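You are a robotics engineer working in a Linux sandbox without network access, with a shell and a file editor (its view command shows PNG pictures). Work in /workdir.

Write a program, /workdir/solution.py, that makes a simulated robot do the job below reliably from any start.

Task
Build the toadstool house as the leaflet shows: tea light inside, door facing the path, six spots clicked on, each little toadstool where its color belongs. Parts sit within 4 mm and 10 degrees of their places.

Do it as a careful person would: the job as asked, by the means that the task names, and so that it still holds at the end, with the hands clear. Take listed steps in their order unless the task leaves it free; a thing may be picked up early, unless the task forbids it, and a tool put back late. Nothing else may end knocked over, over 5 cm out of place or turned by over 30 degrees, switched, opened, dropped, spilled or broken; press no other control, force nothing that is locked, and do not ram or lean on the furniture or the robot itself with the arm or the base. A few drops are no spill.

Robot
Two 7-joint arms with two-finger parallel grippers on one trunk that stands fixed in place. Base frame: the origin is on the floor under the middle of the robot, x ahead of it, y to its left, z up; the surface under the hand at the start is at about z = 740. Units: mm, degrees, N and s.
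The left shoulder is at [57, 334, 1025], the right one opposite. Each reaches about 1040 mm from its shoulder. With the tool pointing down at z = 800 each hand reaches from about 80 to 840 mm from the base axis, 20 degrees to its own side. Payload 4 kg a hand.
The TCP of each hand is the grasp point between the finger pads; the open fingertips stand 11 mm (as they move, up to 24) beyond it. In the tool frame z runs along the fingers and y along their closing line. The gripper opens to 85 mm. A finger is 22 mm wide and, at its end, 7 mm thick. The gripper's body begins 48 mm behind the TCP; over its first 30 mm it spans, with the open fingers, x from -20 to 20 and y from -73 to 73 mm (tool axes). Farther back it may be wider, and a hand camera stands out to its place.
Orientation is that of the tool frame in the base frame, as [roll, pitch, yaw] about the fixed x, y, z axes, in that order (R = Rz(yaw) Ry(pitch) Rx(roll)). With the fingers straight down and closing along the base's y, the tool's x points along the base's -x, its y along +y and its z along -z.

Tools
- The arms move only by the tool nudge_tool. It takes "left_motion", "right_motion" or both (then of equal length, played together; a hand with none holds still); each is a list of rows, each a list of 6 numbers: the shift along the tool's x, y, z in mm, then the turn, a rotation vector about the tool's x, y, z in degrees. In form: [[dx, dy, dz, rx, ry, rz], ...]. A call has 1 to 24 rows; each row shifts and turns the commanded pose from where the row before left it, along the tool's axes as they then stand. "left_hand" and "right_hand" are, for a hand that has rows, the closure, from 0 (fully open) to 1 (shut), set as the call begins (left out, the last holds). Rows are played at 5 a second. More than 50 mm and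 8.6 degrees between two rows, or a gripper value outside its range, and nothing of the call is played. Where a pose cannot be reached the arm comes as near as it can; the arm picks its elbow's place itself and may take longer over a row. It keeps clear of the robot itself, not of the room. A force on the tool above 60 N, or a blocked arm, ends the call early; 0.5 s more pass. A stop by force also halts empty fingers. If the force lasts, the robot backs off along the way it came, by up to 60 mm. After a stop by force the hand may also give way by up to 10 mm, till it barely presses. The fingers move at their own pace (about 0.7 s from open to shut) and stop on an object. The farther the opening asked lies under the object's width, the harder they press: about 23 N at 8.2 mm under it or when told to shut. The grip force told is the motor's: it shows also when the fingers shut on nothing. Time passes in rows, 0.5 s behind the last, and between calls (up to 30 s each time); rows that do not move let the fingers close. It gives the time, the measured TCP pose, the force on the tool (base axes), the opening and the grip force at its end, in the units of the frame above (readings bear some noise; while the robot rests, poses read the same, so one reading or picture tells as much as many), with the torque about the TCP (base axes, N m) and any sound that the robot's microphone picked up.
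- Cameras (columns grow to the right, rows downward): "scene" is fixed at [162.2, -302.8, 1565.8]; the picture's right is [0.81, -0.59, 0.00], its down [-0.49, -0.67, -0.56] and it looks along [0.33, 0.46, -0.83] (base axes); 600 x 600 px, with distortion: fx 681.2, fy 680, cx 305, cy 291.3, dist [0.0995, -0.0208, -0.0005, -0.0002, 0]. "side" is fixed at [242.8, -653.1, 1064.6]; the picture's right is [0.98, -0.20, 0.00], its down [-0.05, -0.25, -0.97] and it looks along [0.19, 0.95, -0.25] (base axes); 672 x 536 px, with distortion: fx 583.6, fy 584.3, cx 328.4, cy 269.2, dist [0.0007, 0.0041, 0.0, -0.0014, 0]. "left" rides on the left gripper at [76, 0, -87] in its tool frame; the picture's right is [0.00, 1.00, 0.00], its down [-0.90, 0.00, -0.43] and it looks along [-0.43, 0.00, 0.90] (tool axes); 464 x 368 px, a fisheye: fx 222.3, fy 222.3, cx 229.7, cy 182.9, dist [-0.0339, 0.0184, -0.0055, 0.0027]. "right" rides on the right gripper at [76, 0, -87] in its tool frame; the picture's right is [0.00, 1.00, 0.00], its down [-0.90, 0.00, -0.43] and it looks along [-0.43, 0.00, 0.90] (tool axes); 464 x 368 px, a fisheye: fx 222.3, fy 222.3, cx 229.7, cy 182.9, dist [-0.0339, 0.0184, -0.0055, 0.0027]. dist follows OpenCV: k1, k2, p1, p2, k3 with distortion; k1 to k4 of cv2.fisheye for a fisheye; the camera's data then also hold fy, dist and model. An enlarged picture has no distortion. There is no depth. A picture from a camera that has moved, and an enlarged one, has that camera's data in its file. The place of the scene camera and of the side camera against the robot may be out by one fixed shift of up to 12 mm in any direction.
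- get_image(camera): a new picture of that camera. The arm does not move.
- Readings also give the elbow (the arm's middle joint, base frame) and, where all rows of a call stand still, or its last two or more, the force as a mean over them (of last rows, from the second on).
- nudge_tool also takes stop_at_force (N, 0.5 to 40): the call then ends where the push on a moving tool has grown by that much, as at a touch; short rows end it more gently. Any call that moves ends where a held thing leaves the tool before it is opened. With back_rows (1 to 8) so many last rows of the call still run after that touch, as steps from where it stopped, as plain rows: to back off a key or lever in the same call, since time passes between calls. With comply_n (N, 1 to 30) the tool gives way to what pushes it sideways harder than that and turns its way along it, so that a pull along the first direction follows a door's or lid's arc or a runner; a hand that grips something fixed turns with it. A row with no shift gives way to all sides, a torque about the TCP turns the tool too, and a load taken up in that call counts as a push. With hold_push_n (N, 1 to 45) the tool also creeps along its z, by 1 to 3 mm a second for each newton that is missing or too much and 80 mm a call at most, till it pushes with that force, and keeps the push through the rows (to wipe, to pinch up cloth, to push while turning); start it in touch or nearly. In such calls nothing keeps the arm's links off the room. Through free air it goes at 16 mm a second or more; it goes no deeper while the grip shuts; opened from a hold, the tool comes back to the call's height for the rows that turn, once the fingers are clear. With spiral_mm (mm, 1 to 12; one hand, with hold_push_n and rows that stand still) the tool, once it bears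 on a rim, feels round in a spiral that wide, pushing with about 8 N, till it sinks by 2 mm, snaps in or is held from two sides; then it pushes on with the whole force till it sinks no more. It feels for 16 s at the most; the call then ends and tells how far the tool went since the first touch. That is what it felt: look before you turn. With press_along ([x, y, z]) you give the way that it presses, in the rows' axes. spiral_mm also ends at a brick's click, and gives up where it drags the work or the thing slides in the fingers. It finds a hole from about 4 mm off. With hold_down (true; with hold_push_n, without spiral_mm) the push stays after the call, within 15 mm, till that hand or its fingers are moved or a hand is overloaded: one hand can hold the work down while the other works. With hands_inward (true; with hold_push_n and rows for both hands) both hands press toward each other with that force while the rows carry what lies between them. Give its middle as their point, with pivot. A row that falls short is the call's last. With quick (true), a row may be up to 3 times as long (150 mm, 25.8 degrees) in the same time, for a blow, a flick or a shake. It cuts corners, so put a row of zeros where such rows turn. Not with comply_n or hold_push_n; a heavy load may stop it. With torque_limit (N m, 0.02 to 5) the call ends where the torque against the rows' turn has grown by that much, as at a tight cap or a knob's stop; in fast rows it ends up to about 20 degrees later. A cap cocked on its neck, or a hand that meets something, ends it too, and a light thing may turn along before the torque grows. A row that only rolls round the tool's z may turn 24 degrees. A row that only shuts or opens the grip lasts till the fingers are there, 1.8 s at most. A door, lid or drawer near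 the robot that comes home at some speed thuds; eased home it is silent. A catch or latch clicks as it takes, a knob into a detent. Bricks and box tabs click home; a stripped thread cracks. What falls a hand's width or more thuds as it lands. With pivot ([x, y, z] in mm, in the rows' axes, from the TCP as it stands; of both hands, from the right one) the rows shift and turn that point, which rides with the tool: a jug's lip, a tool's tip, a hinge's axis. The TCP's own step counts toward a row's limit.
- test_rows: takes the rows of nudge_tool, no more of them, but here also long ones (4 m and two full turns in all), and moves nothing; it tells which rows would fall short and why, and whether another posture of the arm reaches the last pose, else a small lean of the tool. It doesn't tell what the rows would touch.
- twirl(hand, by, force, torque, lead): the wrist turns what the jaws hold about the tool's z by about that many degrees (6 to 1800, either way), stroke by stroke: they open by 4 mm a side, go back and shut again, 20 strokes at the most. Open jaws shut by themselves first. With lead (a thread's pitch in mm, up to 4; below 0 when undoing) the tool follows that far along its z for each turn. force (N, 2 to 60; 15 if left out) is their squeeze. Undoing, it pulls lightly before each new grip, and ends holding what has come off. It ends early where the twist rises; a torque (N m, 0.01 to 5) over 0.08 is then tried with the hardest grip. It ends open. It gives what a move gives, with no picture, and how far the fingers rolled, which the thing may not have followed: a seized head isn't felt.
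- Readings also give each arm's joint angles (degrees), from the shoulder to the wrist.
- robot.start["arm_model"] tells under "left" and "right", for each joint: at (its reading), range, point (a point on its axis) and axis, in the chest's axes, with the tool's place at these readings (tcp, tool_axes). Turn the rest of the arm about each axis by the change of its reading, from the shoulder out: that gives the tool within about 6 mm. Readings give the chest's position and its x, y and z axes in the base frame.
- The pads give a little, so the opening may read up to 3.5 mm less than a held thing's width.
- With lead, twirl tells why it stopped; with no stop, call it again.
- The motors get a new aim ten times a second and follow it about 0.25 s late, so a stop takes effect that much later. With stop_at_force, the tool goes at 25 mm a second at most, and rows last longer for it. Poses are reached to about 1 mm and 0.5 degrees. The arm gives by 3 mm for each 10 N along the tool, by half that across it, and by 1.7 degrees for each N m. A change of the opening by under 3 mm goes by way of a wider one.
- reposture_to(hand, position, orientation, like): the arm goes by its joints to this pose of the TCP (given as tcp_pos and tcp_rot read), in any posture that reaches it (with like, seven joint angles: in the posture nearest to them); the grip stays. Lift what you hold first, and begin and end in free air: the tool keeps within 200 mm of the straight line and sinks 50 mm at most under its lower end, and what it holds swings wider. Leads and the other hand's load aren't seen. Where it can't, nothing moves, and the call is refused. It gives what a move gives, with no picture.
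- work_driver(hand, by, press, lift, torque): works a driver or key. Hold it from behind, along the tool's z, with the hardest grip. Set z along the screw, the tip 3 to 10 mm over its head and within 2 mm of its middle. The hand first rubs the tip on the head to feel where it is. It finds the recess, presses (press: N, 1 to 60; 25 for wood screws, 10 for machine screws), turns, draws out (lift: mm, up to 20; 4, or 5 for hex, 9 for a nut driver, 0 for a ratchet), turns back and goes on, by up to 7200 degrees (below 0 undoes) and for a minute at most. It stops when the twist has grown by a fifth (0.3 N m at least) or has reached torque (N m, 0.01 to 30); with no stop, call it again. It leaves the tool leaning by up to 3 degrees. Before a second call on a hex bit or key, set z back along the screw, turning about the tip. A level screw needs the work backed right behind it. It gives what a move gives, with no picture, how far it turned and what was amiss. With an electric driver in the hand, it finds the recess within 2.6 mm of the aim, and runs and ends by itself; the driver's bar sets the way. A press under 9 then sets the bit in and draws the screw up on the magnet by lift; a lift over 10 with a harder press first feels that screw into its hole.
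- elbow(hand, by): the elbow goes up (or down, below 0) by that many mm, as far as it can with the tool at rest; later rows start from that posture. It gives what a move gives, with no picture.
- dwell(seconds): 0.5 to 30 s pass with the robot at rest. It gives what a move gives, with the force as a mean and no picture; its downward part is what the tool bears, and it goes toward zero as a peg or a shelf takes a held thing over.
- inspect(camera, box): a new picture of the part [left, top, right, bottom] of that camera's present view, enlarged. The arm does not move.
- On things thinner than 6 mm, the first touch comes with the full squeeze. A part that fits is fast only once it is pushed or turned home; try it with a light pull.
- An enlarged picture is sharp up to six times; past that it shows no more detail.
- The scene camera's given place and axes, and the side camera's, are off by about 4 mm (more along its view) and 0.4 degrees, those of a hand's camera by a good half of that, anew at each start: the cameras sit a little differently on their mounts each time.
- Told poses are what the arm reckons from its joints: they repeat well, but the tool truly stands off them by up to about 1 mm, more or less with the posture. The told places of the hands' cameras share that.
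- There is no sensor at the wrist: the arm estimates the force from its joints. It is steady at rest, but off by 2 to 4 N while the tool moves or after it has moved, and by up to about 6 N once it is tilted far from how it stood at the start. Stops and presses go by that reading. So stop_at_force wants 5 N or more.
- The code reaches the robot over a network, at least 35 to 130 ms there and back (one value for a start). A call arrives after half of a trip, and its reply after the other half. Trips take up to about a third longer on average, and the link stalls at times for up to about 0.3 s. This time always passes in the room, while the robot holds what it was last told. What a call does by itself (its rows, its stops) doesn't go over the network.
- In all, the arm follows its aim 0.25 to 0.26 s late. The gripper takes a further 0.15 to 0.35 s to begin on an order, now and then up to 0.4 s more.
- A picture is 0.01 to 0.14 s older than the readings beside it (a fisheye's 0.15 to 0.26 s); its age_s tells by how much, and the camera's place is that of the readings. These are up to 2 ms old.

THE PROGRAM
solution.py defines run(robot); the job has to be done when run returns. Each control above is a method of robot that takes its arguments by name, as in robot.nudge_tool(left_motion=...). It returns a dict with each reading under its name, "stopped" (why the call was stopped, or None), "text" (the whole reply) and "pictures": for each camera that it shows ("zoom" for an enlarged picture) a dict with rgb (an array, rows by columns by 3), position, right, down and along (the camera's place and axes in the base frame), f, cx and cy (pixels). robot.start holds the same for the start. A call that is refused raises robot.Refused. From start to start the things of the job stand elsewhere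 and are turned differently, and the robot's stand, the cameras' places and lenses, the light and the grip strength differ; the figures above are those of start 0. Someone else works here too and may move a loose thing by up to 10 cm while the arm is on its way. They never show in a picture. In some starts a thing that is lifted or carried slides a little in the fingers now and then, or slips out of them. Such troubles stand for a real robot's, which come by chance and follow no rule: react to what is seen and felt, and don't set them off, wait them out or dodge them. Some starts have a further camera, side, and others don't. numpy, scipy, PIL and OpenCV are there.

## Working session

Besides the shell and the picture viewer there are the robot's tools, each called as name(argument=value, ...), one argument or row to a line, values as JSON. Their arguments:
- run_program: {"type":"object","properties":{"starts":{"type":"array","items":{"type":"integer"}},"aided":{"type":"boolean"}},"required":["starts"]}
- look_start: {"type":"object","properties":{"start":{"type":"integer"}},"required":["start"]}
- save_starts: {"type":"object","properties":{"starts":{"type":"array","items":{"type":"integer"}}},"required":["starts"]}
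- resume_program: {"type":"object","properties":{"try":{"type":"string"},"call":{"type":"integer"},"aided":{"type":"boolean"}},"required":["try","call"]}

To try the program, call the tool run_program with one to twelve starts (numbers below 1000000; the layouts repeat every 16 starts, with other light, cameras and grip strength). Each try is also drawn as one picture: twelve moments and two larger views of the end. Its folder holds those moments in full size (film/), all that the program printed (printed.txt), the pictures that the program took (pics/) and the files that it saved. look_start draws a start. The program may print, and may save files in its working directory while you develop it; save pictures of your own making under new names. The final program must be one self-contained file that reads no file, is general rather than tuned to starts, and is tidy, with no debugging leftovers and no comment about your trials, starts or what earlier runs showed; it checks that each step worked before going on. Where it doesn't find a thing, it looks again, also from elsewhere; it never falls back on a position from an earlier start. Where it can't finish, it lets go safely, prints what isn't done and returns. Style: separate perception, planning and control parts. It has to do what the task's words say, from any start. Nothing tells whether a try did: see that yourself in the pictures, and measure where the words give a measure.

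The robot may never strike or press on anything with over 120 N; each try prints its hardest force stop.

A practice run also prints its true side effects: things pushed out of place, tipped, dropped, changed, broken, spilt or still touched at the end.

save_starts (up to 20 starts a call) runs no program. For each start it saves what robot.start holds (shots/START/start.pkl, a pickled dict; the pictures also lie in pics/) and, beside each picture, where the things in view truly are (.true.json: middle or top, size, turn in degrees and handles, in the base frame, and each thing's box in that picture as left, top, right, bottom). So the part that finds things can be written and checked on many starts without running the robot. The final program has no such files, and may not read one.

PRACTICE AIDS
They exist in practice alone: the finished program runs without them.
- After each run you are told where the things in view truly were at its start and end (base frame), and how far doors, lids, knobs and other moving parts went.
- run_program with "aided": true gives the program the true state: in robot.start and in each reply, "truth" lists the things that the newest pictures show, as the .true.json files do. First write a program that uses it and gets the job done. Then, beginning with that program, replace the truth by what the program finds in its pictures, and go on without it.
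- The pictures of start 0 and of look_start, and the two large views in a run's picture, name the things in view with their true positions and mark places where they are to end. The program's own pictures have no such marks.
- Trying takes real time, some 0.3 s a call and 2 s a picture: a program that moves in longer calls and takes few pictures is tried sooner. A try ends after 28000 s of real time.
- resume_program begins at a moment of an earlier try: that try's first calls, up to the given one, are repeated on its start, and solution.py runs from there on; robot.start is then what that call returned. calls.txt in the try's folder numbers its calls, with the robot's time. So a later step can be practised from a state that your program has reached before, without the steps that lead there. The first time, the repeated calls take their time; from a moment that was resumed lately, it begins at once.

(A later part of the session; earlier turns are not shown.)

```bash
cd /workdir; cat src/a_geometry.py src/e_plan.py
```

```text
"""Builds the toadstool house of the leaflet with a two-armed robot.

The file is laid out in parts: geometry, the kit and the hand as solid models,
perception (pictures -> poses), planning (poses -> grasps), control (grasps ->
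motions) and the job itself.  Units are mm, degrees and N.
"""
import functools
import itertools
from dataclasses import dataclass, replace

import cv2
import numpy as np
from scipy import ndimage, optimize
from scipy.spatial.transform import Rotation, Slerp

# =============================================================================
# Geometry
# =============================================================================

X, Y, Z = np.eye(3)


def unit(v):
    v = np.asarray(v, float)
    return v / np.maximum(np.linalg.norm(v, axis=-1, keepdims=True), 1e-12)


def wrap(degrees, period=360.0):
    return (degrees + period / 2) % period - period / 2


def angle_between(a, b):
    return np.degrees(np.arccos(np.clip(np.sum(unit(a) * unit(b), axis=-1), -1, 1)))


def turn(vector):
    """Rotation matrix of a rotation vector given in degrees."""
    return cv2.Rodrigues(np.radians(np.asarray(vector, float)))[0]


def turn_vector(matrix):
    return Rotation.from_matrix(matrix[:3, :3]).as_rotvec(degrees=True)


def turn_onto(a, b):
    """The least rotation that takes direction a onto direction b."""
    axis = np.cross(a, b)
    if np.linalg.norm(axis) < 1e-9:
        axis = np.cross(a, X if abs(unit(a)[0]) < 0.9 else Y)
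    return turn(unit(axis) * angle_between(a, b))


def pose(rotation=None, at=(0, 0, 0)):
    result = np.eye(4)
    if rotation is not None:
        result[:3, :3] = rotation
    result[:3, 3] = at
    return result


def flat_pose(x, y, z=0.0, yaw=0.0):
    return pose(turn(Z * yaw), (x, y, z))


def small_motion(by):
    """The pose of three shifts and three turns."""
    return pose(turn(by[3:]), by[:3])


def inverse(frame):
    return np.linalg.inv(frame)


def apply(frame, points):
    return np.asarray(points, float) @ frame[:3, :3].T + frame[:3, 3]


def shifted(frame, shift):
    return pose(frame[:3, :3], frame[:3, 3] + shift)


def turned_about(frame, vector, point):
    rotation = turn(vector)
    return pose(rotation, point - rotation @ point) @ frame


def yaw_of(frame):
    return np.degrees(np.arctan2(frame[1, 0], frame[0, 0]))


def gap_between(a, b):
    """How far two poses are apart: mm and degrees."""
    return np.linalg.norm(a[:3, 3] - b[:3, 3]), np.linalg.norm(turn_vector(inverse(a) @ b))


def lean_of(frame):
    return angle_between(frame[:3, 2], Z)


def directions(count):
    """Unit vectors spread evenly over the sphere."""
    z = np.linspace(1, -1, count)
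    around = np.arange(count) * np.pi * (3 - np.sqrt(5))
    return np.c_[np.sqrt(1 - z ** 2) * np.cos(around), np.sqrt(1 - z ** 2) * np.sin(around), z]


@dataclass
class Solid:
    """A body of one colour, given by a stack of rings (ring, corner, xyz)."""
    colour: str
    rings: np.ndarray
    smooth: bool = False        # rounded: only its outline shows, no creases

    def moved(self, frame):
        return Solid(self.colour, apply(frame, self.rings), self.smooth)


def lathe(colour, profile, at=(0, 0), sides=28, smooth=False):
    """A turned body; the profile (radius, height) runs outward, up and inward."""
    angles = np.arange(sides) * 2 * np.pi / sides
    return Solid(colour, np.array([np.c_[at[0] + r * np.cos(angles), at[1] + r * np.sin(angles),
                                         np.full(sides, z)] for r, z in profile]), smooth)


def prism(colour, outline, low, high, bevel=0.0):
    """An upright body over a convex, anticlockwise outline, its top edge bevelled."""
    outline = np.asarray(outline, float)
    inward = unit(np.roll(outline, -1, 0) - outline) @ np.array([[0, 1], [-1, 0]])
    before = np.roll(inward, 1, 0)
    inset = outline + bevel * (inward + before) / (1 + np.sum(inward * before, 1, keepdims=True))
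    middle = np.tile(outline.mean(0), (len(outline), 1))
    levels = [(middle, low), (outline, low), (outline, high - bevel)]
    levels += [(inset, high), (middle, high)] if bevel else [(middle, high)]
    return Solid(colour, np.array([np.c_[ring, np.full(len(ring), z)] for ring, z in levels]))


def block(colour, xs, ys, zs, bevel=0.0):
    corners = [(xs[0], ys[0]), (xs[1], ys[0]), (xs[1], ys[1]), (xs[0], ys[1])]
    return prism(colour, corners, zs[0], zs[1], bevel)


class Shape:
    """Solids joined into a mesh, with its edges and the faces on either side of them."""

    def __init__(self, solids):
        self.solids = list(solids)
        triangles, colours, ends, normals, smooth = [], [], [], [], []
        for solid in self.solids:
            a, b = solid.rings[:-1], np.roll(solid.rings[:-1], -1, 1)
            d, c = solid.rings[1:], np.roll(solid.rings[1:], -1, 1)
            normal = unit(np.cross(c - a, d - b))
            triangles += [np.stack(t, 2).reshape(-1, 3, 3) for t in ((a, b, c), (a, c, d))]
            colours += [solid.colour] * (2 * a.size // 3)
            padded = np.concatenate([-normal[:1], normal, -normal[-1:]])
            ends += [np.stack([solid.rings, np.roll(solid.rings, -1, 1)], 2), np.stack([a, d], 2)]
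            normals += [np.stack([padded[:-1], padded[1:]], 2),
                        np.stack([np.roll(normal, 1, 1), normal], 2)]
            smooth += [solid.smooth] * ((solid.rings.size + a.size) // 3)
        triangles = np.concatenate(triangles)
        areas = np.cross(triangles[:, 1] - triangles[:, 0], triangles[:, 2] - triangles[:, 0])
        real = np.linalg.norm(areas, axis=1) > 1e-6
        self.triangles, self.area_vectors = triangles[real], areas[real] / 2
        self.colours = np.array(colours)[real]
        ends = np.concatenate([e.reshape(-1, 2, 3) for e in ends])
        normals = np.concatenate([n.reshape(-1, 2, 3) for n in normals])
        real = np.linalg.norm(ends[:, 0] - ends[:, 1], axis=1) > 1e-6
        self.edges, self.edge_normals = ends[real], normals[real]
        bend = angle_between(self.edge_normals[:, 0], self.edge_normals[:, 1])
        self.sharp = (bend > 37) & ~np.array(smooth)[real]
        self.corners = np.concatenate([s.rings.reshape(-1, 3) for s in self.solids])
        self.middle = (self.corners.min(0) + self.corners.max(0)) / 2
        self.radius = np.linalg.norm(self.corners - self.middle, axis=1).max()

    def skin(self):
        """Points that cover the surface, about 1.2 mm apart."""
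        points = [self.corners]
        for a, b, c in self.triangles:
            steps = int(max(np.linalg.norm(b - a), np.linalg.norm(c - a), np.linalg.norm(c - b)) / 1.2) + 1
            u, v = np.triu_indices(steps + 1)
            points.append(a + np.outer(u, b - a) / steps + np.outer(steps - v, c - a) / steps)
        points = np.vstack(points)
        cells = np.round(points / [0.9, 0.9, 0.6]).astype(np.int64) @ [1, 10 ** 4, 10 ** 8]
        return points[np.unique(cells, return_index=True)[1]]

    def patches(self):
        """Equal shares of the surface: their middles, area vectors and colours."""
        count = 360
        run = np.cumsum(np.linalg.norm(self.area_vectors, axis=1))
        face = np.searchsorted(run, (np.arange(count) + 0.5) * run[-1] / count)
        weights = np.random.default_rng(0).dirichlet((1, 1, 1), count)
        return (np.einsum("nk,nkj->nj", weights, self.triangles[face]),
                unit(self.area_vectors[face]) * run[-1] / count, self.colours[face])

    def lowest(self, frame):
        return apply(frame, self.corners)[:, 2].min()
# =============================================================================
# Planning: reach, room, grasps and paths
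# =============================================================================

UPPER_ARM, FOREARM, WRIST_TO_TCP = 421.0, 314.0, 309.5
DOWN = np.diag([1.0, -1.0, -1.0])       # fingers down, the camera on the far side


def orientation(heading, lean=(0, 0)):
    """The hand with its camera side toward the heading, then leant by a level rotation vector."""
    return turn((*lean, 0)) @ turn(Z * heading) @ DOWN


def heading_and_lean(frame):
    lean = turn_vector(turn_onto(-Z, frame[:3, 2]))
    return yaw_of(turn(-lean) @ frame[:3, :3]), lean[:2]


def posture(shoulder, hands):
    """With the elbow up: the distance from shoulder to wrist, the wrist's bend and its roll."""
    along, camera_side = hands[..., :3, 2], hands[..., :3, 0]
    to_wrist = hands[..., :3, 3] - WRIST_TO_TCP * along - shoulder
    distance = np.linalg.norm(to_wrist, axis=-1, keepdims=True)
    line = to_wrist / distance
    ahead = (UPPER_ARM ** 2 - FOREARM ** 2 + distance ** 2) / (2 * distance)
    elbow = ahead * line + np.sqrt((UPPER_ARM ** 2 - ahead ** 2).clip(0)) * unit(Z - line * line[..., 2:])
    forearm = unit(to_wrist - elbow)
    outer = unit(forearm - along * np.sum(forearm * along, -1, keepdims=True))
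    side = np.where(np.sum(outer * np.cross(along, np.cross(line, Z)), -1) > 0, -1, 1)
    outer = outer * side[..., None]
    roll = np.arctan2(-np.sum(np.cross(outer, camera_side) * along, -1), np.sum(outer * camera_side, -1))
    return distance[..., 0], side * angle_between(forearm, along), np.degrees(roll)


def reach_cost(shoulder, hands):
    """How awkward these poses are for an arm; infinite where it cannot take them."""
    distance, bend, roll = posture(shoulder, hands)
    wrist = hands[..., :3, 3] - WRIST_TO_TCP * hands[..., :3, 2]
    cost = (0.2 * (distance - 660).clip(0) + 0.1 * (380 - distance).clip(0) + 0.25 * (22 - bend).clip(0)
            + 0.02 * np.abs(roll) + 0.2 * (np.abs(roll) - 115).clip(0)
            + 0.03 * (-np.sign(shoulder[1]) * wrist[..., 1]).clip(0))
    able = (distance < 724) & (distance > 230) & (np.abs(bend) < 108) & (np.abs(roll) < 160) & (wrist[..., 0] > 170)
    return np.where(able, cost, np.inf)


def straight_path(shoulder, start, goal, mm=40.0, degrees=8.0):
    """Poses along a straight line; the hand turns the way that keeps its roll in range."""
    def unwound(hand):
        heading, lean = heading_and_lean(hand)
        outward = hand[:3, 3] - WRIST_TO_TCP * hand[:3, 2] - shoulder
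        expected = np.degrees(np.arctan2(outward[1], outward[0])) + posture(shoulder, hand)[2]
        return np.r_[hand[:3, 3], expected + wrap(heading - expected), lean]

    first, last = unwound(start), unwound(goal)
    if np.linalg.norm(turn_vector(inverse(start) @ goal)) < 15:
        last[3] = first[3] + wrap(last[3] - first[3])
    change = last - first
    turning = np.hypot(change[3], np.linalg.norm(change[4:]))
    steps = int(max(np.linalg.norm(change[:3]) / mm, turning / degrees)) + 1
    return [pose(orientation(v[3], v[4:]), v[:3]) for v in np.linspace(first, last, steps + 1)]


@functools.lru_cache(128)
def hand_points(opening, widest):
    """Points that cover the hand, and how much room each wants under it."""
    points, room = [], []
    for box in hand_boxes(opening, widest):
        pad = box[2][1] > fingertip(opening) - 10
        spacing = 3 if pad else 6 if box[2][1] > -70 else 12
        axes = [np.linspace(low, high, int((high - low) / spacing) + 2) for low, high in box]
        grid = np.stack(np.meshgrid(*axes, indexing="ij"), -1)
        shell = np.ones(grid.shape[:3], bool)
        shell[1:-1, 1:-1, 1:-1] = False
        points.append(grid[shell])
        room.append(np.full(shell.sum(), 1.1 if pad else 4.0))
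    return np.vstack(points), np.concatenate(room)


class Obstacles:
    """The height of everything on the table, mm by mm, grown sideways by three margins."""
    MARGINS = (1, 3, 8)

    def __init__(self, world, without=None):
        self.table, self.clutter, self.bodies = world.table, world.clutter, world.bodies(without=without)
        self.limit = np.array(self.clutter.shape) * int(MAP_STEP) - 1
        self.roof = next((thing.frame for thing in world.of(ROOF) if thing.built), None)
        unbuilt = [kind for kind in PARTS if sum(thing.built for thing in world.of(kind)) < kind.count]
        tallest = max((kind.shape.corners[:, 2].max() for kind in unbuilt), default=0)
        self.cruise = world.table + tallest + 8         # over any loose part, wherever it has been put
        self.layers = self.layers_of(self.bodies)

    def layers_of(self, bodies):
        heights = np.kron(self.clutter + self.table, np.ones((int(MAP_STEP),) * 2)).astype(np.float32)
        for shape, frame in bodies:
            points = apply(frame, shape.skin).astype(np.float32)
            np.maximum.at(heights, self.cells(points), points[:, 2])
        return {margin: cv2.dilate(heights, cv2.getStructuringElement(cv2.MORPH_ELLIPSE, (2 * margin + 1,) * 2))
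                for margin in self.MARGINS}

    def layers_under_roof(self):
        return self.layers_of([body for body in self.bodies if body[1][2, 3] < self.roof[2, 3] - 1])

    def cells(self, points):
        cells = np.clip((points[..., :2] - FIELD[0] + 0.5).astype(int), 0, self.limit)
        return cells[..., 0], cells[..., 1]

    def height_at(self, xy):
        return np.clip(self.layers[8][self.cells(xy)] - self.table, 0, 100)

    def lift_needed(self, hands, points, room, margin, eaves=False):
        """By how much each pose must rise for the points (hand frame) to have their room.

        With eaves, the space under the roof's brim counts as free.
        """
        placed = points @ np.swapaxes(hands[..., :3, :3], -1, -2) + hands[..., None, :3, 3]
        cells, z = self.cells(placed), placed[..., 2]
        tops = self.layers[margin][cells]
        if eaves and self.roof is not None:
            tops = np.where(z < self.roof[2, 3] + 3.5, self.layers_under_roof[margin][cells], tops)
        return np.max(tops + room - z, axis=-1)

    def free_places(self, radius):
        """Places on the bare table, 20 mm apart, and the room around each."""
        room = ndimage.distance_transform_edt(np.pad(np.abs(self.layers[1][::4, ::4] - self.table) < 0.5, 1))
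        room = 4 * room[1:-1:5, 1:-1:5]
        cells = np.argwhere(room > radius)
        return FIELD[0] + 20.0 * cells, room[tuple(cells.T)]

    def path(self, shoulder, start, goal, points):
        """A way over the obstacles for the hand and its load (points in the hand's frame)."""
        hands = np.array(straight_path(shoulder, start, goal, 12, 4))
        lifts = self.lift_needed(hands, points, 12, 8).clip(0)
        lowest = (points @ hands[:, 2, :3].T).min(0) + hands[:, 2, 3]
        from_ends = np.minimum(*[np.linalg.norm(hands[:, :2, 3] - end[:2, 3], axis=1) for end in (start, goal)])
        lifts = np.maximum(lifts, (self.cruise - lowest) * (from_ends > 20))
        heights = hands[:, 2, 3] + ndimage.maximum_filter1d(lifts, 5)
        hands[:, 2, 3] = np.minimum(np.maximum.accumulate(heights), np.maximum.accumulate(heights[::-1])[::-1])
        return [start, hands[0], *hands, hands[-1], goal]


@dataclass
class Grasp:
    hand: np.ndarray            # the hand's pose in the part's frame
    centre: np.ndarray          # the point between the pads, in the part's frame
    width: float
    cost: float = 0.0


@functools.lru_cache(None)
def grasps_of(kind):
    result = []
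    foot = kind.shape.corners[kind.shape.corners[:, 2] < 0.1]
    tilts = [0, *[sign * tilt for tilt in (10, 20, *range(30, 181, 15)) for sign in (1, -1)]]
    for grip, tilt, flip in itertools.product(kind.grips, tilts, (1, -1)):
        if not grip.tilts[0] <= tilt <= grip.tilts[1] or flip < 0 and kind.symmetry % 2 == 0:
            continue
        rotation = turn(grip.across * tilt) @ np.c_[np.cross(Z, flip * grip.across), flip * grip.across, -Z]
        depths = {*(grip.depth * np.array([1, 0.75, 0.5, 0.3])), min(grip.depth, 2.2)}
        for aside, depth in itertools.product((0, 5, -5, 8, -8), depths):
            hand = pose(rotation, grip.centre - rotation @ (aside, 0, fingertip(grip.width) - depth))
            blind = kind.entry >= 10 and hidden(apply(hand, CAMERA_AT), foot, [(kind.shape, pose())]).mean() > 0.88
            shallow = 1 - depth / grip.depth
            cost = grip.cost + 0.28 * aside ** 2 + 30 * shallow ** 2 + 8 * shallow + 20 * blind
            result.append(Grasp(hand, np.array(grip.centre), grip.width, cost))
    return result


def pinches(shape, rotation):
    """Wherever a hand so turned (part's frame) can close on a part with the pads bearing opposite each other."""
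    local = shape.skin[::len(shape.skin) // 2500 + 1] @ rotation
    low, high, middle = local.min(0), local.max(0), shape.middle @ rotation
    tips = np.array(list(itertools.product(np.arange(low[0] - 6, high[0] + 6, 3.0),
                                           np.arange(low[2] + 2, min(high[2], low[2] + 36), 1.3))))
    between = (np.abs(local[:, 0] - tips[:, :1]) < 11) & (local[:, 2] < tips[:, 1:])
    contacts = []
    for side in (1, -1):
        outward = np.where(between, side * local[:, 1].astype(np.float32), np.float32(-99))
        touching = (outward > outward.max(1, keepdims=True) - 0.3).astype(np.float32)
        contacts.append(touching @ local.astype(np.float32) / touching.sum(1, keepdims=True))
    centres, spans = np.mean(contacts, 0), contacts[0] - contacts[1]
    widths, askew = spans[:, 1] + 0.3, angle_between(spans, Y)
    depths = tips[:, 1] - np.maximum(contacts[0][:, 2], contacts[1][:, 2])
    aside = np.maximum(*[np.abs(contact[:, 0] - tips[:, 0]) for contact in contacts])
    costs = 100 / depths.clip(1) + 0.28 * aside ** 2 + askew + 0.5 * np.linalg.norm(centres - middle, axis=1)
    firm = between.any(1) & (depths > 2) & (aside < 9) & (askew < 17) & (widths > 4) & (widths < FULL_OPENING - 6)
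    return [Grasp(pose(rotation, rotation @ (tips[k, 0], centres[k, 1], tips[k, 1] - fingertip(widths[k]))),
                  rotation @ centres[k], round(widths[k]), costs[k]) for k in np.flatnonzero(firm)]


def equivalents(kind, frame):
    """The poses in which a part looks the same as in this one."""
    return np.array([frame @ flat_pose(0, 0, 0, 360 * k / kind.symmetry) for k in range(kind.symmetry)])


@dataclass
class Transfer:
    """One arm takes a part from one pose to another with one grasp."""
    arm: object
    grasp: Grasp
    start: np.ndarray           # the part's poses, turned to suit the grasp
    goal: np.ndarray            # None: wherever it can be left
    opening: float              # of the fingers, on the way down and on letting go
    release: float
    retreat: np.ndarray         # the straight way by which the hand comes to the part and takes it off
    cost: float

    @property
    def taking(self):
        return self.start @ self.grasp.hand

    @property
    def hover(self):
        return shifted(self.taking, self.retreat + Z * (HOVER - RETREAT))

    @property
    def leaving(self):
        return self.taking if self.goal is None else self.goal @ self.grasp.hand


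# Ever tighter ways for the fingers: extra opening, margin to the sides, mm by which they may graze, cost.
TAKING = ((16, 8, 0, 0), (16, 3, 0, 3), (9, 3, 0, 8), (8, 1, 0, 22), (5, 1, 0, 35), (5, 1, 1.3, 50))
LEAVING = ((6, 8, 0, 0), (6, 3, 0, 3), (5, 1, 0, 14), (5, 1, 1.3, 35))
HOVER, RETREAT, DRAW = 60.0, 35.0, 60.0


def upward_retreat(hand):
    """The shift that takes a hand up along the faces of its pads."""
    return RETREAT * unit(Z - hand[:3, 1] * hand[2, 1])


def pose_costs(arm, hands, per_degree):
    """What speaks against an arm's gripping in these poses, whatever stands around."""
    tilt, skew = angle_between(hands[:, :3, 2], -Z), np.abs(hands[:, 2, 1])
    raised = hands.copy()
    raised[:, 2, 3] += HOVER + 20
    cost = per_degree * tilt + 0.004 * tilt ** 2 + 40 * skew + np.maximum(reach_cost(arm.shoulder, hands),
                                                                          reach_cost(arm.shoulder, raised))
    for refused in arm.refused:
        cost[(np.linalg.norm(hands[:, :3, 3] - refused[:3, 3], axis=1) < 40)
             & (np.einsum("nij,ij->n", hands[:, :3, :3], refused[:3, :3]) > 2.9)] = np.inf
    return np.where((tilt < 68) & (skew < 0.6), cost, np.inf)


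def room_costs(obstacles, hands, wanted, width, choices, eaves=False):
    """For each wanted pose the cost of the best opening that has room there, and that opening."""
    costs, openings, wanted = np.full(len(hands), np.inf), np.zeros(len(hands)), wanted.copy()
    for extra, margin, grazing, cost in choices[::-1]:
        if width + extra > FULL_OPENING or not wanted.any():
            break
        points, room = hand_points(width, width + extra)
        wanted[wanted] = obstacles.lift_needed(hands[wanted], points, room, margin, eaves) <= grazing
        costs[wanted], openings[wanted] = cost, width + extra
    return costs, openings


def plan_transfer(arms, obstacles, kind, frame, goals, limit=260.0):
    """The cheapest way to take a part from its pose to one of the goals, or None."""
    starts, options, by_rotation = equivalents(kind, frame), [], {}
    for arm, grasp in itertools.product(arms, grasps_of(kind)):
        key = arm, grasp.hand[:3, :3].tobytes(), grasp.width
        if key not in by_rotation:
            picks = starts @ grasp.hand
            swing = np.degrees(Rotation.from_matrix(arm.hand[:3, :3].T @ picks[:, :3, :3]).magnitude())
            by_rotation[key] = (pose_costs(arm, picks, 0.15) + 0.02 * swing + (5 if arm.parked else 0),
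                                pose_costs(arm, goals @ grasp.hand, 0.3))
        taking, leaving = by_rotation[key]
        options.append((grasp.cost + taking.min() + leaving.min(), arm, grasp, taking, leaving))
    best = None
    for bound, arm, grasp, taking, leaving in sorted(options, key=lambda option: option[0]):
        if bound >= limit:
            break
        picks, places = starts @ grasp.hand, goals @ grasp.hand
        room, openings = room_costs(obstacles, picks, taking - taking.min() < limit - bound, grasp.width, TAKING)
        taking = grasp.cost + taking + room
        room, releases = room_costs(obstacles, places, taking.min() + leaving < limit, grasp.width, LEAVING)
        total = taking[:, None] + leaving + room + 0.02 * angle_between(picks[:, None, :3, 0], places[None, :, :3, 0])
        i, j = np.unravel_index(total.argmin(), total.shape)
        if total[i, j] < limit:
            best = Transfer(arm, grasp, starts[i], goals[j], openings[i], releases[j], upward_retreat(picks[i]),
                            total[i, j])
            limit = best.cost - 2 - 0.03 * best.cost
    return best


def plan_rescue(arms, obstacles, thing):
    """Any way at all to draw an awkwardly lying part out along the fingers, or None."""
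    shape, frame = thing.body
    axes = sorted(frame[:3, :3].T, key=lambda axis: abs(axis[2]))
    heading = np.degrees(np.arctan2(*(frame[:2, 2] if lean_of(frame) > 30 else axes[0][:2])[::-1]))
    closings = axes + [turn(Z * (heading + more)) @ turn(Y * skew) @ X for more in range(0, 180, 15)
                       for skew in (0, 18, -18)]
    lodged = max(obstacles.lift_needed(frame, shape.skin, 0, 1, True), 0)
    options = []
    for closing, tilt in itertools.product(closings, (0, 15, -15, 30, -30, 45, -45, 58, -58)):
        along = turn(closing * tilt) @ unit(closing * closing[2] - Z)
        passing = np.array([shifted(frame, -along * way) for way in np.linspace(4, DRAW, 12)])
        if abs(closing[2]) > 0.6 or obstacles.lift_needed(passing, shape.patches[0], 0, 1, True).max() > lodged:
            continue
        grasps = pinches(shape, frame[:3, :3].T @ np.c_[np.cross(closing, along), closing, along])
        grasps += [replace(grasp, hand=grasp.hand @ flat_pose(0, 0, 0, 180)) for grasp in grasps]
        for arm in arms if grasps else ():
            costs = pose_costs(arm, frame @ np.array([grasp.hand for grasp in grasps]), 0.15)
            options += [(grasp.cost + cost, arm, grasp) for grasp, cost in zip(grasps, costs) if np.isfinite(cost)]
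    best, limit = None, np.inf
    for bound, arm, grasp in sorted(options, key=lambda option: option[0]):
        if bound >= limit:
            break
        hand = frame @ grasp.hand
        (room,), (opening,) = room_costs(obstacles, hand[None], np.array([True]), grasp.width, TAKING, True)
        if bound + room < limit:
            best = Transfer(arm, grasp, frame, None, opening, opening, -DRAW * hand[:3, 2], bound + room)
            limit = best.cost - 5
    return best


def plan_set_down(arms, obstacles, thing, rest, toward, apart=0.0):
    """A transfer to a free place on the table, where the part will lie so and be handy for the goal."""
    kind = thing.kind
    places, room = obstacles.free_places(kind.shape.radius + 16)
    taker, placer = [min(arms, key=lambda arm: np.linalg.norm(arm.shoulder[:2] - at[:2])) for at in (thing.middle, toward)]
    away = np.linalg.norm(places - thing.middle[:2], axis=1)
    merit = np.minimum(room, 80) - 0.04 * away - 1000 * (away < apart)
    for arm in (taker, placer):
        distance = np.linalg.norm(places - arm.shoulder[:2], axis=1)
        merit -= 0.3 * (distance - 600).clip(0) + 0.2 * (420 - distance).clip(0)
    plans = []
    for _ in range(min(3, len(places))):
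        place = places[merit.argmax()]
        merit[np.linalg.norm(places - place, axis=1) < 70] -= 1000
        goals = np.array([resting_pose(kind, rest, place, obstacles.table, yaw) for yaw in range(0, 360, 15)])
        plans.append(plan_transfer(arms, obstacles, kind, thing.frame, goals))
        if plans[-1] and plans[-1].cost < 60:
            break
    return min(filter(None, plans), key=lambda plan: plan.cost, default=None)


def plan_leaving(arm, obstacles, goals):
    """For a load that has slid: the best of the goals and the opening to leave it with, or None."""
    hands = goals @ inverse(arm.load.in_hand)
    costs = pose_costs(arm, hands, 0.3) + [0.05 * gap_between(hand, arm.hand)[1] for hand in hands]
    room, releases = room_costs(obstacles, hands, np.isfinite(costs), round(arm.width), LEAVING)
    best = np.argmin(costs + room)
    return (goals[best], releases[best]) if np.isfinite(costs[best] + room[best]) else None


def plan_put_away(arm, obstacles):
    """A pose at a free place near by in which the arm can leave its load: at rest if it can, else as it hangs."""
    load, kind = arm.load, arm.load.thing.kind
    places, room = obstacles.free_places(kind.shape.radius + 16)
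    merit = np.minimum(room, 70) - 0.1 * np.linalg.norm(places - arm.hand[:2, 3], axis=1)
    merit -= 0.3 * (np.linalg.norm(places - arm.shoulder[:2], axis=1) - 600).clip(0)
    ways = [(turn(rest), 40 if any(rest) else 0) for rest in kind.rests] + [((arm.hand @ load.in_hand)[:3, :3], 110)]
    options = []
    for place, (rotation, penalty) in itertools.product(places[np.argsort(-merit)[:24:4]], ways):
        goals = np.array([standing_pose(kind.shape, rotation, place, obstacles.table, yaw) for yaw in range(0, 360, 30)])
        if penalty == 40:
            goals = np.vstack([equivalents(kind, goal) for goal in goals])
        hands = goals @ inverse(load.in_hand)
        costs = pose_costs(arm, hands, 0.3) + penalty
        for k in np.argsort(costs)[:6]:
            lift = obstacles.lift_needed(hands[k], *hand_points(round(arm.width), round(arm.width) + 6), 3)
            options.append((costs[k] + 12 * max(lift, 0), goals[k]))
    return min(options, key=lambda option: option[0])[1]


def viewpoint(arm, point, distance, headings, leans=(0, 10, 20, 30, 40), sideways=0, off_axis=15):
    """A pose in reach from which the hand's camera looks down on a point, or None."""
    outward = unit(np.r_[point[:2] - arm.shoulder[:2], 0])
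    sight = distance * np.array([-np.sin(np.radians(off_axis)), 0, np.cos(np.radians(off_axis))])
    hands, costs = [], []
    for lean, (k, heading) in itertools.product(leans, enumerate(headings)):
        rotation = orientation(heading, (lean * np.cross(outward, Z) + sideways * outward)[:2])
        hands.append(pose(rotation, point - rotation @ (arm.lens.mount[:3, 3] + sight)))
        costs.append(reach_cost(arm.shoulder, hands[-1]) + 1.5 * lean + 3 * k)
    return hands[np.argmin(costs)] if np.isfinite(min(costs)) else None
```

```bash
cd /workdir; cat src/g_scout.py src/h_job.py
```

```text
# =============================================================================
# Looking around: where the cameras go, and what is made of their pictures
# =============================================================================

TABLE = 740.0
SWEEP = {"right": (-270, -120, 30), "left": (480, 330, 180)}
SWEEP_XS = (370, 560, 750)
ROUND_TRIP = ((-140, 5, 0), (-70, 5, 20), (0, 5, 0), (0, 32, 0), (70, 5, -20), (140, 5, 0), (140, 30, 0))


def levelled(frame, like):
    return flat_pose(*frame[:2, 3], like[2, 3], yaw_of(frame))


class Scout:
    """Keeps the world's record true, with the cameras on the hands."""

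    def __init__(self, mover, world):
        self.mover, self.world = mover, world
        self.surveyed = False

    def views_from(self, arm, hands, point, radius):
        """Pictures of a point from those of the poses that are in reach."""
        views = []
        for hand in hands:
            if hand is not None:
                self.mover.travel(arm, self.mover.cleared(arm, hand), FULL_OPENING)
                views.append(arm.look(point, radius))
        return views

    def sweep(self):
        """Pictures of the whole table."""
        views = []
        for arm in self.mover.arms[::-1]:
            for row, y in enumerate(SWEEP[arm.side]):
                for x in SWEEP_XS[::-1 if row % 2 else 1]:
                    point = np.array([x, y, TABLE + 5])
                    views += self.views_from(arm, [viewpoint(arm, point, 315, (0,), off_axis=12)], point, 135)
        return views

    def calibrate(self, arm):
        """Looks at the nearer plate from all sides to learn how the camera sits on the hand."""
        plate = min(self.world.things, key=lambda thing: np.linalg.norm(thing.middle[:2] - arm.shoulder[:2]))
        outward = np.degrees(np.arctan2(*(plate.middle - arm.shoulder)[1::-1]))
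        hands = [viewpoint(arm, plate.middle, 245, (outward + heading,), (lean, lean + 12), sideways, 22)
                 for heading, lean, sideways in ROUND_TRIP]
        views = self.views_from(arm, hands, plate.middle, 125)
        frame, disagreement = calibrate(arm.lens, views, plate.kind.shape, plate.frame)
        plate.frame = levelled(frame, flat_pose(0, 0, TABLE))
        return disagreement

    def take_stock(self):
        """Looks over the whole table and records where everything is."""
        views = self.sweep()
        if self.surveyed:
            self.resurvey(views)
        else:
            self.survey(views)
            self.surveyed = True

    def survey(self, views):
        self.world.things.clear()
        for arm in self.mover.arms:
            arm.lens.learn_table([view for view in views if view.lens is arm.lens])
        for kind in (BASE, RACK):
            self.world.search(views, kind, FOUND)
        if not self.world.of(BASE):
            raise Setback("the garden base is not in sight")
        self.world.of(BASE)[0].built = True
        self.world.map_clutter(views)
        for arm in self.mover.arms:
            self.calibrate(arm)
        self.find_parts(views)

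    def resurvey(self, views):
        """The base and the loose things may have been moved."""
        world, base = self.world, self.world.of(BASE)[0]
        seen = world.identify(views, BASE, base.middle[:2], 8, base)
        if seen.quality < FOUND:
            bare = World(world.table)
            bare.search(views, BASE, FOUND)
            if not bare.things:
                raise Setback("the garden base is not in sight")
            seen = bare.things[0]
        world.move(base, levelled(seen.frame, base.frame))
        doubtful = []
        for thing in [thing for thing in world.things if not thing.built]:
            seen = world.refined(views_of(views, thing.middle), thing, (1, 2), world.bodies(thing.middle, 80, thing))
            world.things.remove(thing)
            if seen.quality > (CERTAIN if thing.kind in PARTS else FOUND):
                world.things.append(seen)
            elif seen.quality > 0.3:
                doubtful.append(thing)
        world.search(views, RACK, FOUND)
        self.find_parts(views, doubtful)

    def find_parts(self, views, doubtful=()):
        """Searches the pictures for the parts, then looks from close by wherever a missing one may be."""
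        world = self.world
        world.map_clutter(views)
        seeds = {kind: world.search(views, kind, CERTAIN) for kind in PARTS}
        world.map_clutter(views)
        for kind in PARTS:
            near = 20 + 0.6 * kind.shape.radius
            places = [(thing.middle[:2], near) for thing in doubtful if thing.kind is kind]
            places += [(xy, near) for xy in seeds[kind][:8]]
            if kind in world.lost_at:
                places.insert(2, (world.lost_at[kind], 65))
            empty = []
            for xy, reach in places:
                if world.missing(kind) and all(np.linalg.norm(xy - other) + reach > 1.6 * near for other in empty):
                    empty += [] if self.examine(kind, xy, reach) else [xy]
        world.map_clutter(views)

    def views_round(self, xy, radius):
        """Pictures of a place from four sides."""
        point = np.array([*xy, TABLE + 20 + 0.7 * Obstacles(self.world).height_at(xy)])
        arm = min(self.mover.arms, key=lambda arm: np.linalg.norm(arm.shoulder[:2] - xy))
        outward = np.degrees(np.arctan2(*(point - arm.shoulder)[1::-1]))
        hands = [viewpoint(arm, point, 150 + radius, outward + heading * np.array([1, 0.8]), off_axis=33)
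                 for heading in (-130, -45, 45, 130)]
        return self.views_from(arm, hands, point, radius)

    def examine(self, kind, xy, reach):
        """Looks at a place from all sides and records such a part if one is there, however it lies."""
        world, views = self.world, self.views_round(xy, reach + kind.shape.radius + 8)
        thing = world.recognise(views, kind, xy, reach) if views else None
        if thing is None or thing.quality < FOUND or not world.is_new(thing):
            return None
        thing.examined = True
        world.things.append(thing)
        world.carve(views)
        return thing

    def reexamine(self, thing):
        """Corrects a loose part's pose by looking from all sides; returns whether it is there."""
        self.world.things.remove(thing)
        seen = self.examine(thing.kind, thing.middle[:2], 20)
        if seen:
            vars(thing).update(vars(seen))
            self.world.things[self.world.things.index(seen)] = thing
        return seen is not None

    def locate(self, arm, thing):
        """Corrects a loose part's pose from where the hand is, or else from all sides; returns whether it is there."""
        views, others = [arm.look(thing.middle, thing.kind.shape.radius + 22)], self.world.bodies(thing.middle, 80, thing)
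        seen = self.world.refined(views, thing, (0.7, 1) if thing.examined else (2, 4), others)
        if not thing.examined:
            seen = ranked(views, [seen, self.world.identify(views, thing.kind, thing.middle[:2], 10, thing)], others)[0]
        if seen.quality > (CERTAIN if thing.examined else 0.9 if seen.rest else thing.kind.sure):
            thing.frame, thing.rest, thing.quality = seen.frame, seen.rest, seen.quality
            return True
        return thing.examined or self.reexamine(thing)

    def strays(self, things):
        """Those of the built parts that are no longer seen in their places."""
        world = self.world
        views = self.views_round(world.of(BASE)[0].middle[:2], 150)
        return [thing for thing in things
                if world.refined(views, thing, (1, 2), world.bodies(thing.middle, 80, thing)).quality < 0.45]

    def vantage(self, arm, anchor, seat, goal, entry):
        """A pose near the goal from which the camera sees the seat's surroundings past the load."""
        near = apply(anchor.frame, anchor.kind.shape.patches[0])
        near = near[np.argsort(np.linalg.norm(near - seat, axis=1))[:60]]
        options = []
        for back in (0, 25, 50, 80, 110):
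            hand = self.mover.cleared(arm, shifted(goal, Z * (entry + 22) - back * unit(goal[:3, 0] * (1, 1, 0))))
            screens = [(hand_shape(round(arm.width)), hand), (arm.load.thing.kind.shape, hand @ arm.load.in_hand)]
            share = 1 - hidden(apply(hand, arm.lens.mount[:3, 3]), near, screens).mean()
            options.append((100 * min(share, 0.7) - 0.1 * back - 0.1 * reach_cost(arm.shoulder, hand), hand))
        return max(options, key=lambda option: option[0])[1]

    def sight_anchor(self, arm, anchor, seat, doubt):
        """The pose of what a part goes onto, as this arm sees it around the seat."""
        view = arm.look(seat, 55)
        if arm.load:
            view.screens.append((arm.load.thing.kind.shape, view.hand @ arm.load.in_hand))
        others = self.world.bodies(seat, 80, anchor)
        fit = fit_edges([view], anchor.kind.shape, anchor.frame, (doubt, doubt, 0.5, 0.15, 0.15, 0.8 * doubt),
                        pose(at=seat), others)
        if fit.support < 0.43 or fit.samples < 80:
            return None
        self.world.move(anchor, levelled(fit.frame, anchor.frame))
        return fit.frame

    def sight_load(self, arm):
        """Corrects the pose of the held part in the hand; returns whether it could be made out."""
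        load, hand = arm.load, arm.hand
        kind, frame = load.thing.kind, hand @ load.expected
        fit = fit_held(arm.look(apply(frame, kind.shape.middle), kind.shape.radius + 9), kind, frame, load.grasp.centre)
        load.in_hand = inverse(hand) @ fit.frame
        shift, turning = gap_between(*[frame @ pose(at=load.grasp.centre) for frame in (load.expected, load.in_hand)])
        if shift > 1.8 or turning > 3.5:
            load.expected, load.slid = load.in_hand, True
        return fit.support > 0.5

    def sight_seated(self, arm, kind, seat):
        """Whether a part that has been let go sits at its seat."""
        views = [arm.look(apply(seat, kind.shape.middle), kind.shape.radius + 15)]
        fit = fit_edges(views, kind.shape, seat, (1.2, 1.2, 1.2, 2, 2, 1.5), others=self.world.bodies(seat[:3, 3], 80))
        return fit.support > 0.55 and sits_at(kind, fit.frame, seat)


# =============================================================================
# The job
# =============================================================================

class Stuck(Setback):
    """There is nothing to try, as things are known to stand."""


def close_by(a, b):
    shift, turning = gap_between(a, b)
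    return shift < 12 and turning < 20


class Builder:
    def __init__(self, robot):
        self.world = World(TABLE)
        self.mover = Mover(robot, self.world)
        self.scout = Scout(self.mover, self.world)
        self.steps = leaflet_steps()
        self.in_doubt = True        # whether things may be elsewhere than the world's record has them
        self.pressed = set()        # the steps whose parts have been pressed home
        self.done = {}              # for each step that is done, its part

    def seat_of(self, step):
        return self.world.of(step.onto)[0].frame @ step.seat

    def plan_direct(self, step, thing):
        goals = equivalents(step.kind, self.seat_of(step))
        return plan_transfer(self.mover.arms, Obstacles(self.world, thing), step.kind, thing.frame, goals, 110)

    def plan_aside(self, step, thing):
        obstacles = Obstacles(self.world, thing)
        for rest in range(thing.rest + 1):
            transfer = plan_set_down(self.mover.arms, obstacles, thing, rest, self.seat_of(step)[:3, 3])
            if transfer:
                return transfer

    def plan_rescue(self, thing):
        return plan_rescue(self.mover.arms, Obstacles(self.world, thing), thing)

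    def feasible(self, thing, planner):
        """The best transfer of which the robot confirms that it is in reach, if any."""
        for _ in range(8):
            transfer = planner(thing)
            if transfer is None:
                return None
            arm, taking, leaving = transfer.arm, transfer.taking, transfer.leaving
            self.mover.make_way(arm)
            if arm.reaches([transfer.hover, taking, transfer.hover, shifted(leaving, Z * HOVER), leaving]):
                return transfer
            arm.refused.append(leaving if arm.reaches([transfer.hover, taking]) else taking)

    def approach(self, thing, planner):
        """Brings a hand over a part, looks at it there and returns the transfer for it, if any."""
        transfer = self.feasible(thing, planner)
        for _ in range(3):
            if transfer is None:
                break
            self.mover.travel(transfer.arm, transfer.hover, transfer.opening)
            if not self.scout.locate(transfer.arm, thing):
                raise Setback(f"the {thing.kind.name} is not where it was")
            earlier, transfer = transfer, self.feasible(thing, planner)
            if transfer and transfer.arm is earlier.arm and close_by(transfer.taking, earlier.taking):
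                break
        return transfer

    def take(self, thing, transfer):
        arm, grasp, hand = transfer.arm, transfer.grasp, transfer.taking
        if not close_by(arm.aim, transfer.hover):
            self.mover.travel(arm, transfer.hover, transfer.opening)
        arm.follow([transfer.hover, shifted(hand, transfer.retreat)], transfer.opening, 15)
        if not arm.feel_to(hand) or gap_between(arm.hand, hand)[0] < 2.5:
            arm.set_fingers(0)
        if not max(1.2, grasp.width - 4) < arm.width < grasp.width + 3:
            self.let_go(arm, max(transfer.opening, arm.width + 4), transfer.retreat)
            arm.refused.append(hand)
            raise Setback(f"the fingers did not get hold of the {thing.kind.name}")
        miss = apply(inverse(arm.hand) @ transfer.start, grasp.centre) - apply(inverse(grasp.hand), grasp.centre)
        self.world.things.remove(thing)
        in_hand = shifted(inverse(grasp.hand), miss * (1, 0, 1))
        arm.load = Load(thing, grasp, in_hand, in_hand)
        if arm.feel_to(shifted(arm.aim, transfer.retreat), 15):
            arm.feel_to(hand)
            self.let_go(arm, transfer.opening, transfer.retreat)
            arm.refused.append(hand)
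            raise Setback(f"the {thing.kind.name} does not come free")

    @staticmethod
    def let_go(arm, opening, retreat=None):
        arm.load = None
        arm.set_fingers(opening)
        arm.withdraw(retreat)

    def set_down(self, arm, goal=None):
        """Leaves the load on the table: in that pose if given and the grip allows, else as best it can."""
        load = arm.load
        for _ in range(3):
            if goal is None or load.slid:
                goal, load.slid = plan_put_away(arm, Obstacles(self.world)), False
            self.mover.travel(arm, self.mover.cleared(arm, shifted(goal @ inverse(load.in_hand), Z * 15)))
            self.scout.sight_load(arm)
            if not load.slid:
                break
        hand = goal @ inverse(load.in_hand)
        arm.follow([shifted(hand, Z * (arm.aim[2, 3] - hand[2, 3]))])
        arm.feel_to(shifted(hand, -Z * 4), 6, 3)
        self.let_go(arm, arm.width + 7)
        self.world.things.append(Thing(load.thing.kind, goal, rest_of(load.thing.kind, goal), load.thing.quality))

    def press_home(self, arm, step, goal):
        """Lowers the load into its seat; returns whether it went all the way."""
        ready = shifted(goal, Z * (step.kind.entry + 5))
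        arm.follow([ready])
        arm.sounds = ""
        for force in (TOUCH, 14):
            arm.feel_to(shifted(goal, -Z * (2.5 + 0.3 * force)), force, 3)
            if "snap" in arm.sounds if step.clicks else arm.hand[2, 3] - goal[2, 3] < 2.3:
                self.pressed.add(step)
                return True
        arm.feel_to(ready, 15)
        return False

    def insert(self, step, transfer):
        """Carries the load to its seat, lines it up by sight, lowers it in and checks that it sits.

        Returns False if the part wants a new grip; it may then still be in the hand.
        """
        arm, load, kind, anchor = transfer.arm, transfer.arm.load, step.kind, self.world.of(step.onto)[0]
        seat, release = inverse(anchor.frame) @ transfer.goal, transfer.release
        mouth = transfer.goal[:3, 3] + Z * kind.entry
        self.mover.travel(arm, self.scout.vantage(arm, anchor, mouth, transfer.goal @ inverse(load.in_hand), kind.entry))
        seen = self.scout.sight_anchor(arm, anchor, mouth, 1.5)
        if seen is None:
            raise Setback(f"the {anchor.kind.name} is not where it was")
        misses = 0
        for _ in range(9):
            if not self.scout.sight_load(arm):
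                return False
            if load.slid:
                leaving = plan_leaving(arm, Obstacles(self.world), equivalents(kind, anchor.frame @ seat))
                if leaving is None:
                    return False
                seat, release, load.slid = inverse(anchor.frame) @ leaving[0], leaving[1], False
            ready = shifted(seen @ seat @ inverse(load.in_hand), Z * (kind.entry + 5))
            if max(gap_between(arm.aim, ready)) > 3:
                self.mover.travel(arm, ready)
                continue
            again = self.scout.sight_anchor(arm, anchor, mouth, 0.5)
            seen = seen if again is None else again
            aside = turn(Z * 135 * misses) @ X * (1.2 if misses > 1 else 0)
            if self.press_home(arm, step, shifted(seen @ seat @ inverse(load.in_hand), aside)):
                break
            misses += 1
        else:
            return False
        self.let_go(arm, release)
        if "pop" in arm.sounds:
            self.pressed.discard(step)
        elif self.scout.sight_seated(arm, kind, anchor.frame @ seat):
            self.record(step, anchor.frame @ seat)
            return True
        if self.scout.examine(kind, mouth[:2], 15) is None:
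            raise Lost(kind, mouth[:2], "is not in its place")
        return self.adopt(step)

    def adopt(self, step):
        """Counts a step as done if its part is seen to sit in its seat; a spot must have been pressed on."""
        seat = self.seat_of(step)
        for thing in self.world.loose(step.kind):
            if sits_at(step.kind, thing.frame, seat) and (step in self.pressed or not step.clicks):
                self.world.things.remove(thing)
                self.record(step, seat)
                return True
        return False

    def record(self, step, seat):
        self.done[step] = Thing(step.kind, seat, built=True)
        self.world.things.append(self.done[step])

    def move_aside(self, thing, planner):
        transfer = self.approach(thing, planner)
        if transfer:
            self.take(thing, transfer)
            self.set_down(transfer.arm, transfer.goal)
        return transfer is not None

    def make_room(self, thing):
        """Moves away a loose part that stands too near for the fingers."""
        def apart(other):
            return np.linalg.norm(other.middle[:2] - thing.middle[:2]) - other.kind.shape.radius

        def planner(other):
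            return plan_set_down(self.mover.arms, Obstacles(self.world, other), other, other.rest, other.middle, 60)

        neighbours = [other for other in self.world.things if other.kind in PARTS and not other.built and other is not thing]
        return any(self.move_aside(other, planner) for other in sorted(neighbours, key=apart) if apart(other) < 70)

    def build(self, step):
        """Does one step: in one go if it can, else after setting a part down more handily."""
        for _ in range(7):
            if self.adopt(step):
                return
            things = sorted(self.world.loose(step.kind), key=lambda thing: -thing.quality)
            if not things:
                raise Stuck(f"no {step.kind.name} is in sight")
            plans = [self.plan_direct(step, thing) for thing in things]
            thing = things[np.argmin([plan.cost - 100 * min(thing.quality, 0.75) if plan else np.inf
                                      for thing, plan in zip(things, plans)])]
            transfer = self.approach(thing, functools.partial(self.plan_direct, step))
            if transfer:
                self.take(thing, transfer)
                if self.insert(step, transfer):
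                    return
                self.empty_hands()
            elif self.move_aside(thing, functools.partial(self.plan_aside, step)):
                continue
            elif not thing.examined:
                if not self.scout.reexamine(thing):
                    raise Setback(f"the {step.kind.name} is not where it was")
            elif not (self.move_aside(thing, self.plan_rescue) or self.make_room(thing)):
                break
        raise Stuck(f"no way was found to put in the {step.kind.name}")

    def empty_hands(self):
        for arm in self.mover.arms:
            if arm.load:
                self.set_down(arm)

    def attempt(self, step):
        """Tries a step, taking stock after each setback; returns whether it got done."""
        patience = 6
        self.mover.forget_refusals()
        while patience > 0:
            try:
                self.empty_hands()
                if self.in_doubt:
                    self.scout.take_stock()
                    self.in_doubt = False
                self.build(step)
                return True
            except Setback as setback:
                print(f"Setback: {setback}.")
                patience, self.in_doubt = patience - 1, True
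                if isinstance(setback, Lost):
                    self.world.lost_at[setback.kind] = setback.place
                if isinstance(setback, Stuck):
                    patience -= 2
                    self.mover.forget_refusals()
        return False

    def clear_away(self):
        """Leaves the hands empty and away from the work."""
        for _ in range(3):
            try:
                self.empty_hands()
                for arm in self.mover.arms:
                    self.mover.park(arm)
                return
            except Setback as setback:
                print(f"Setback: {setback}.")

    def review(self):
        """Looks over the house once more and takes back the steps whose parts have come off."""
        showing = {thing: step for step, thing in self.done.items() if step.kind not in (TEA_LIGHT, WALL, WINDOW, DOOR, ROOF)}
        try:
            self.empty_hands()
            strays = self.scout.strays(showing) if showing else []
        except Setback as setback:
            print(f"Setback: {setback}.")
            return
        for thing in strays:
            print(f"Setback: the {thing.kind.name} is no longer in its place.")
            self.world.things.remove(self.done.pop(showing[thing]))
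            self.world.lost_at[thing.kind], self.in_doubt = thing.middle[:2], True

    def undone(self):
        return [step for step in self.steps if step not in self.done]

    def work(self):
        """Takes the steps in their order; once the roof is on, one that fails is put off till the end."""
        for last_round in (False, True):
            for step in self.undone():
                if not self.attempt(step) and not any(roof.built for roof in self.world.of(ROOF)):
                    break
            if not last_round:
                self.review()
        self.clear_away()
        names = [step.kind.name for step in self.undone()]
        print("Not done: " + ", ".join(names) if names else "The house is built.")


def run(robot):
    Builder(robot).work()
```

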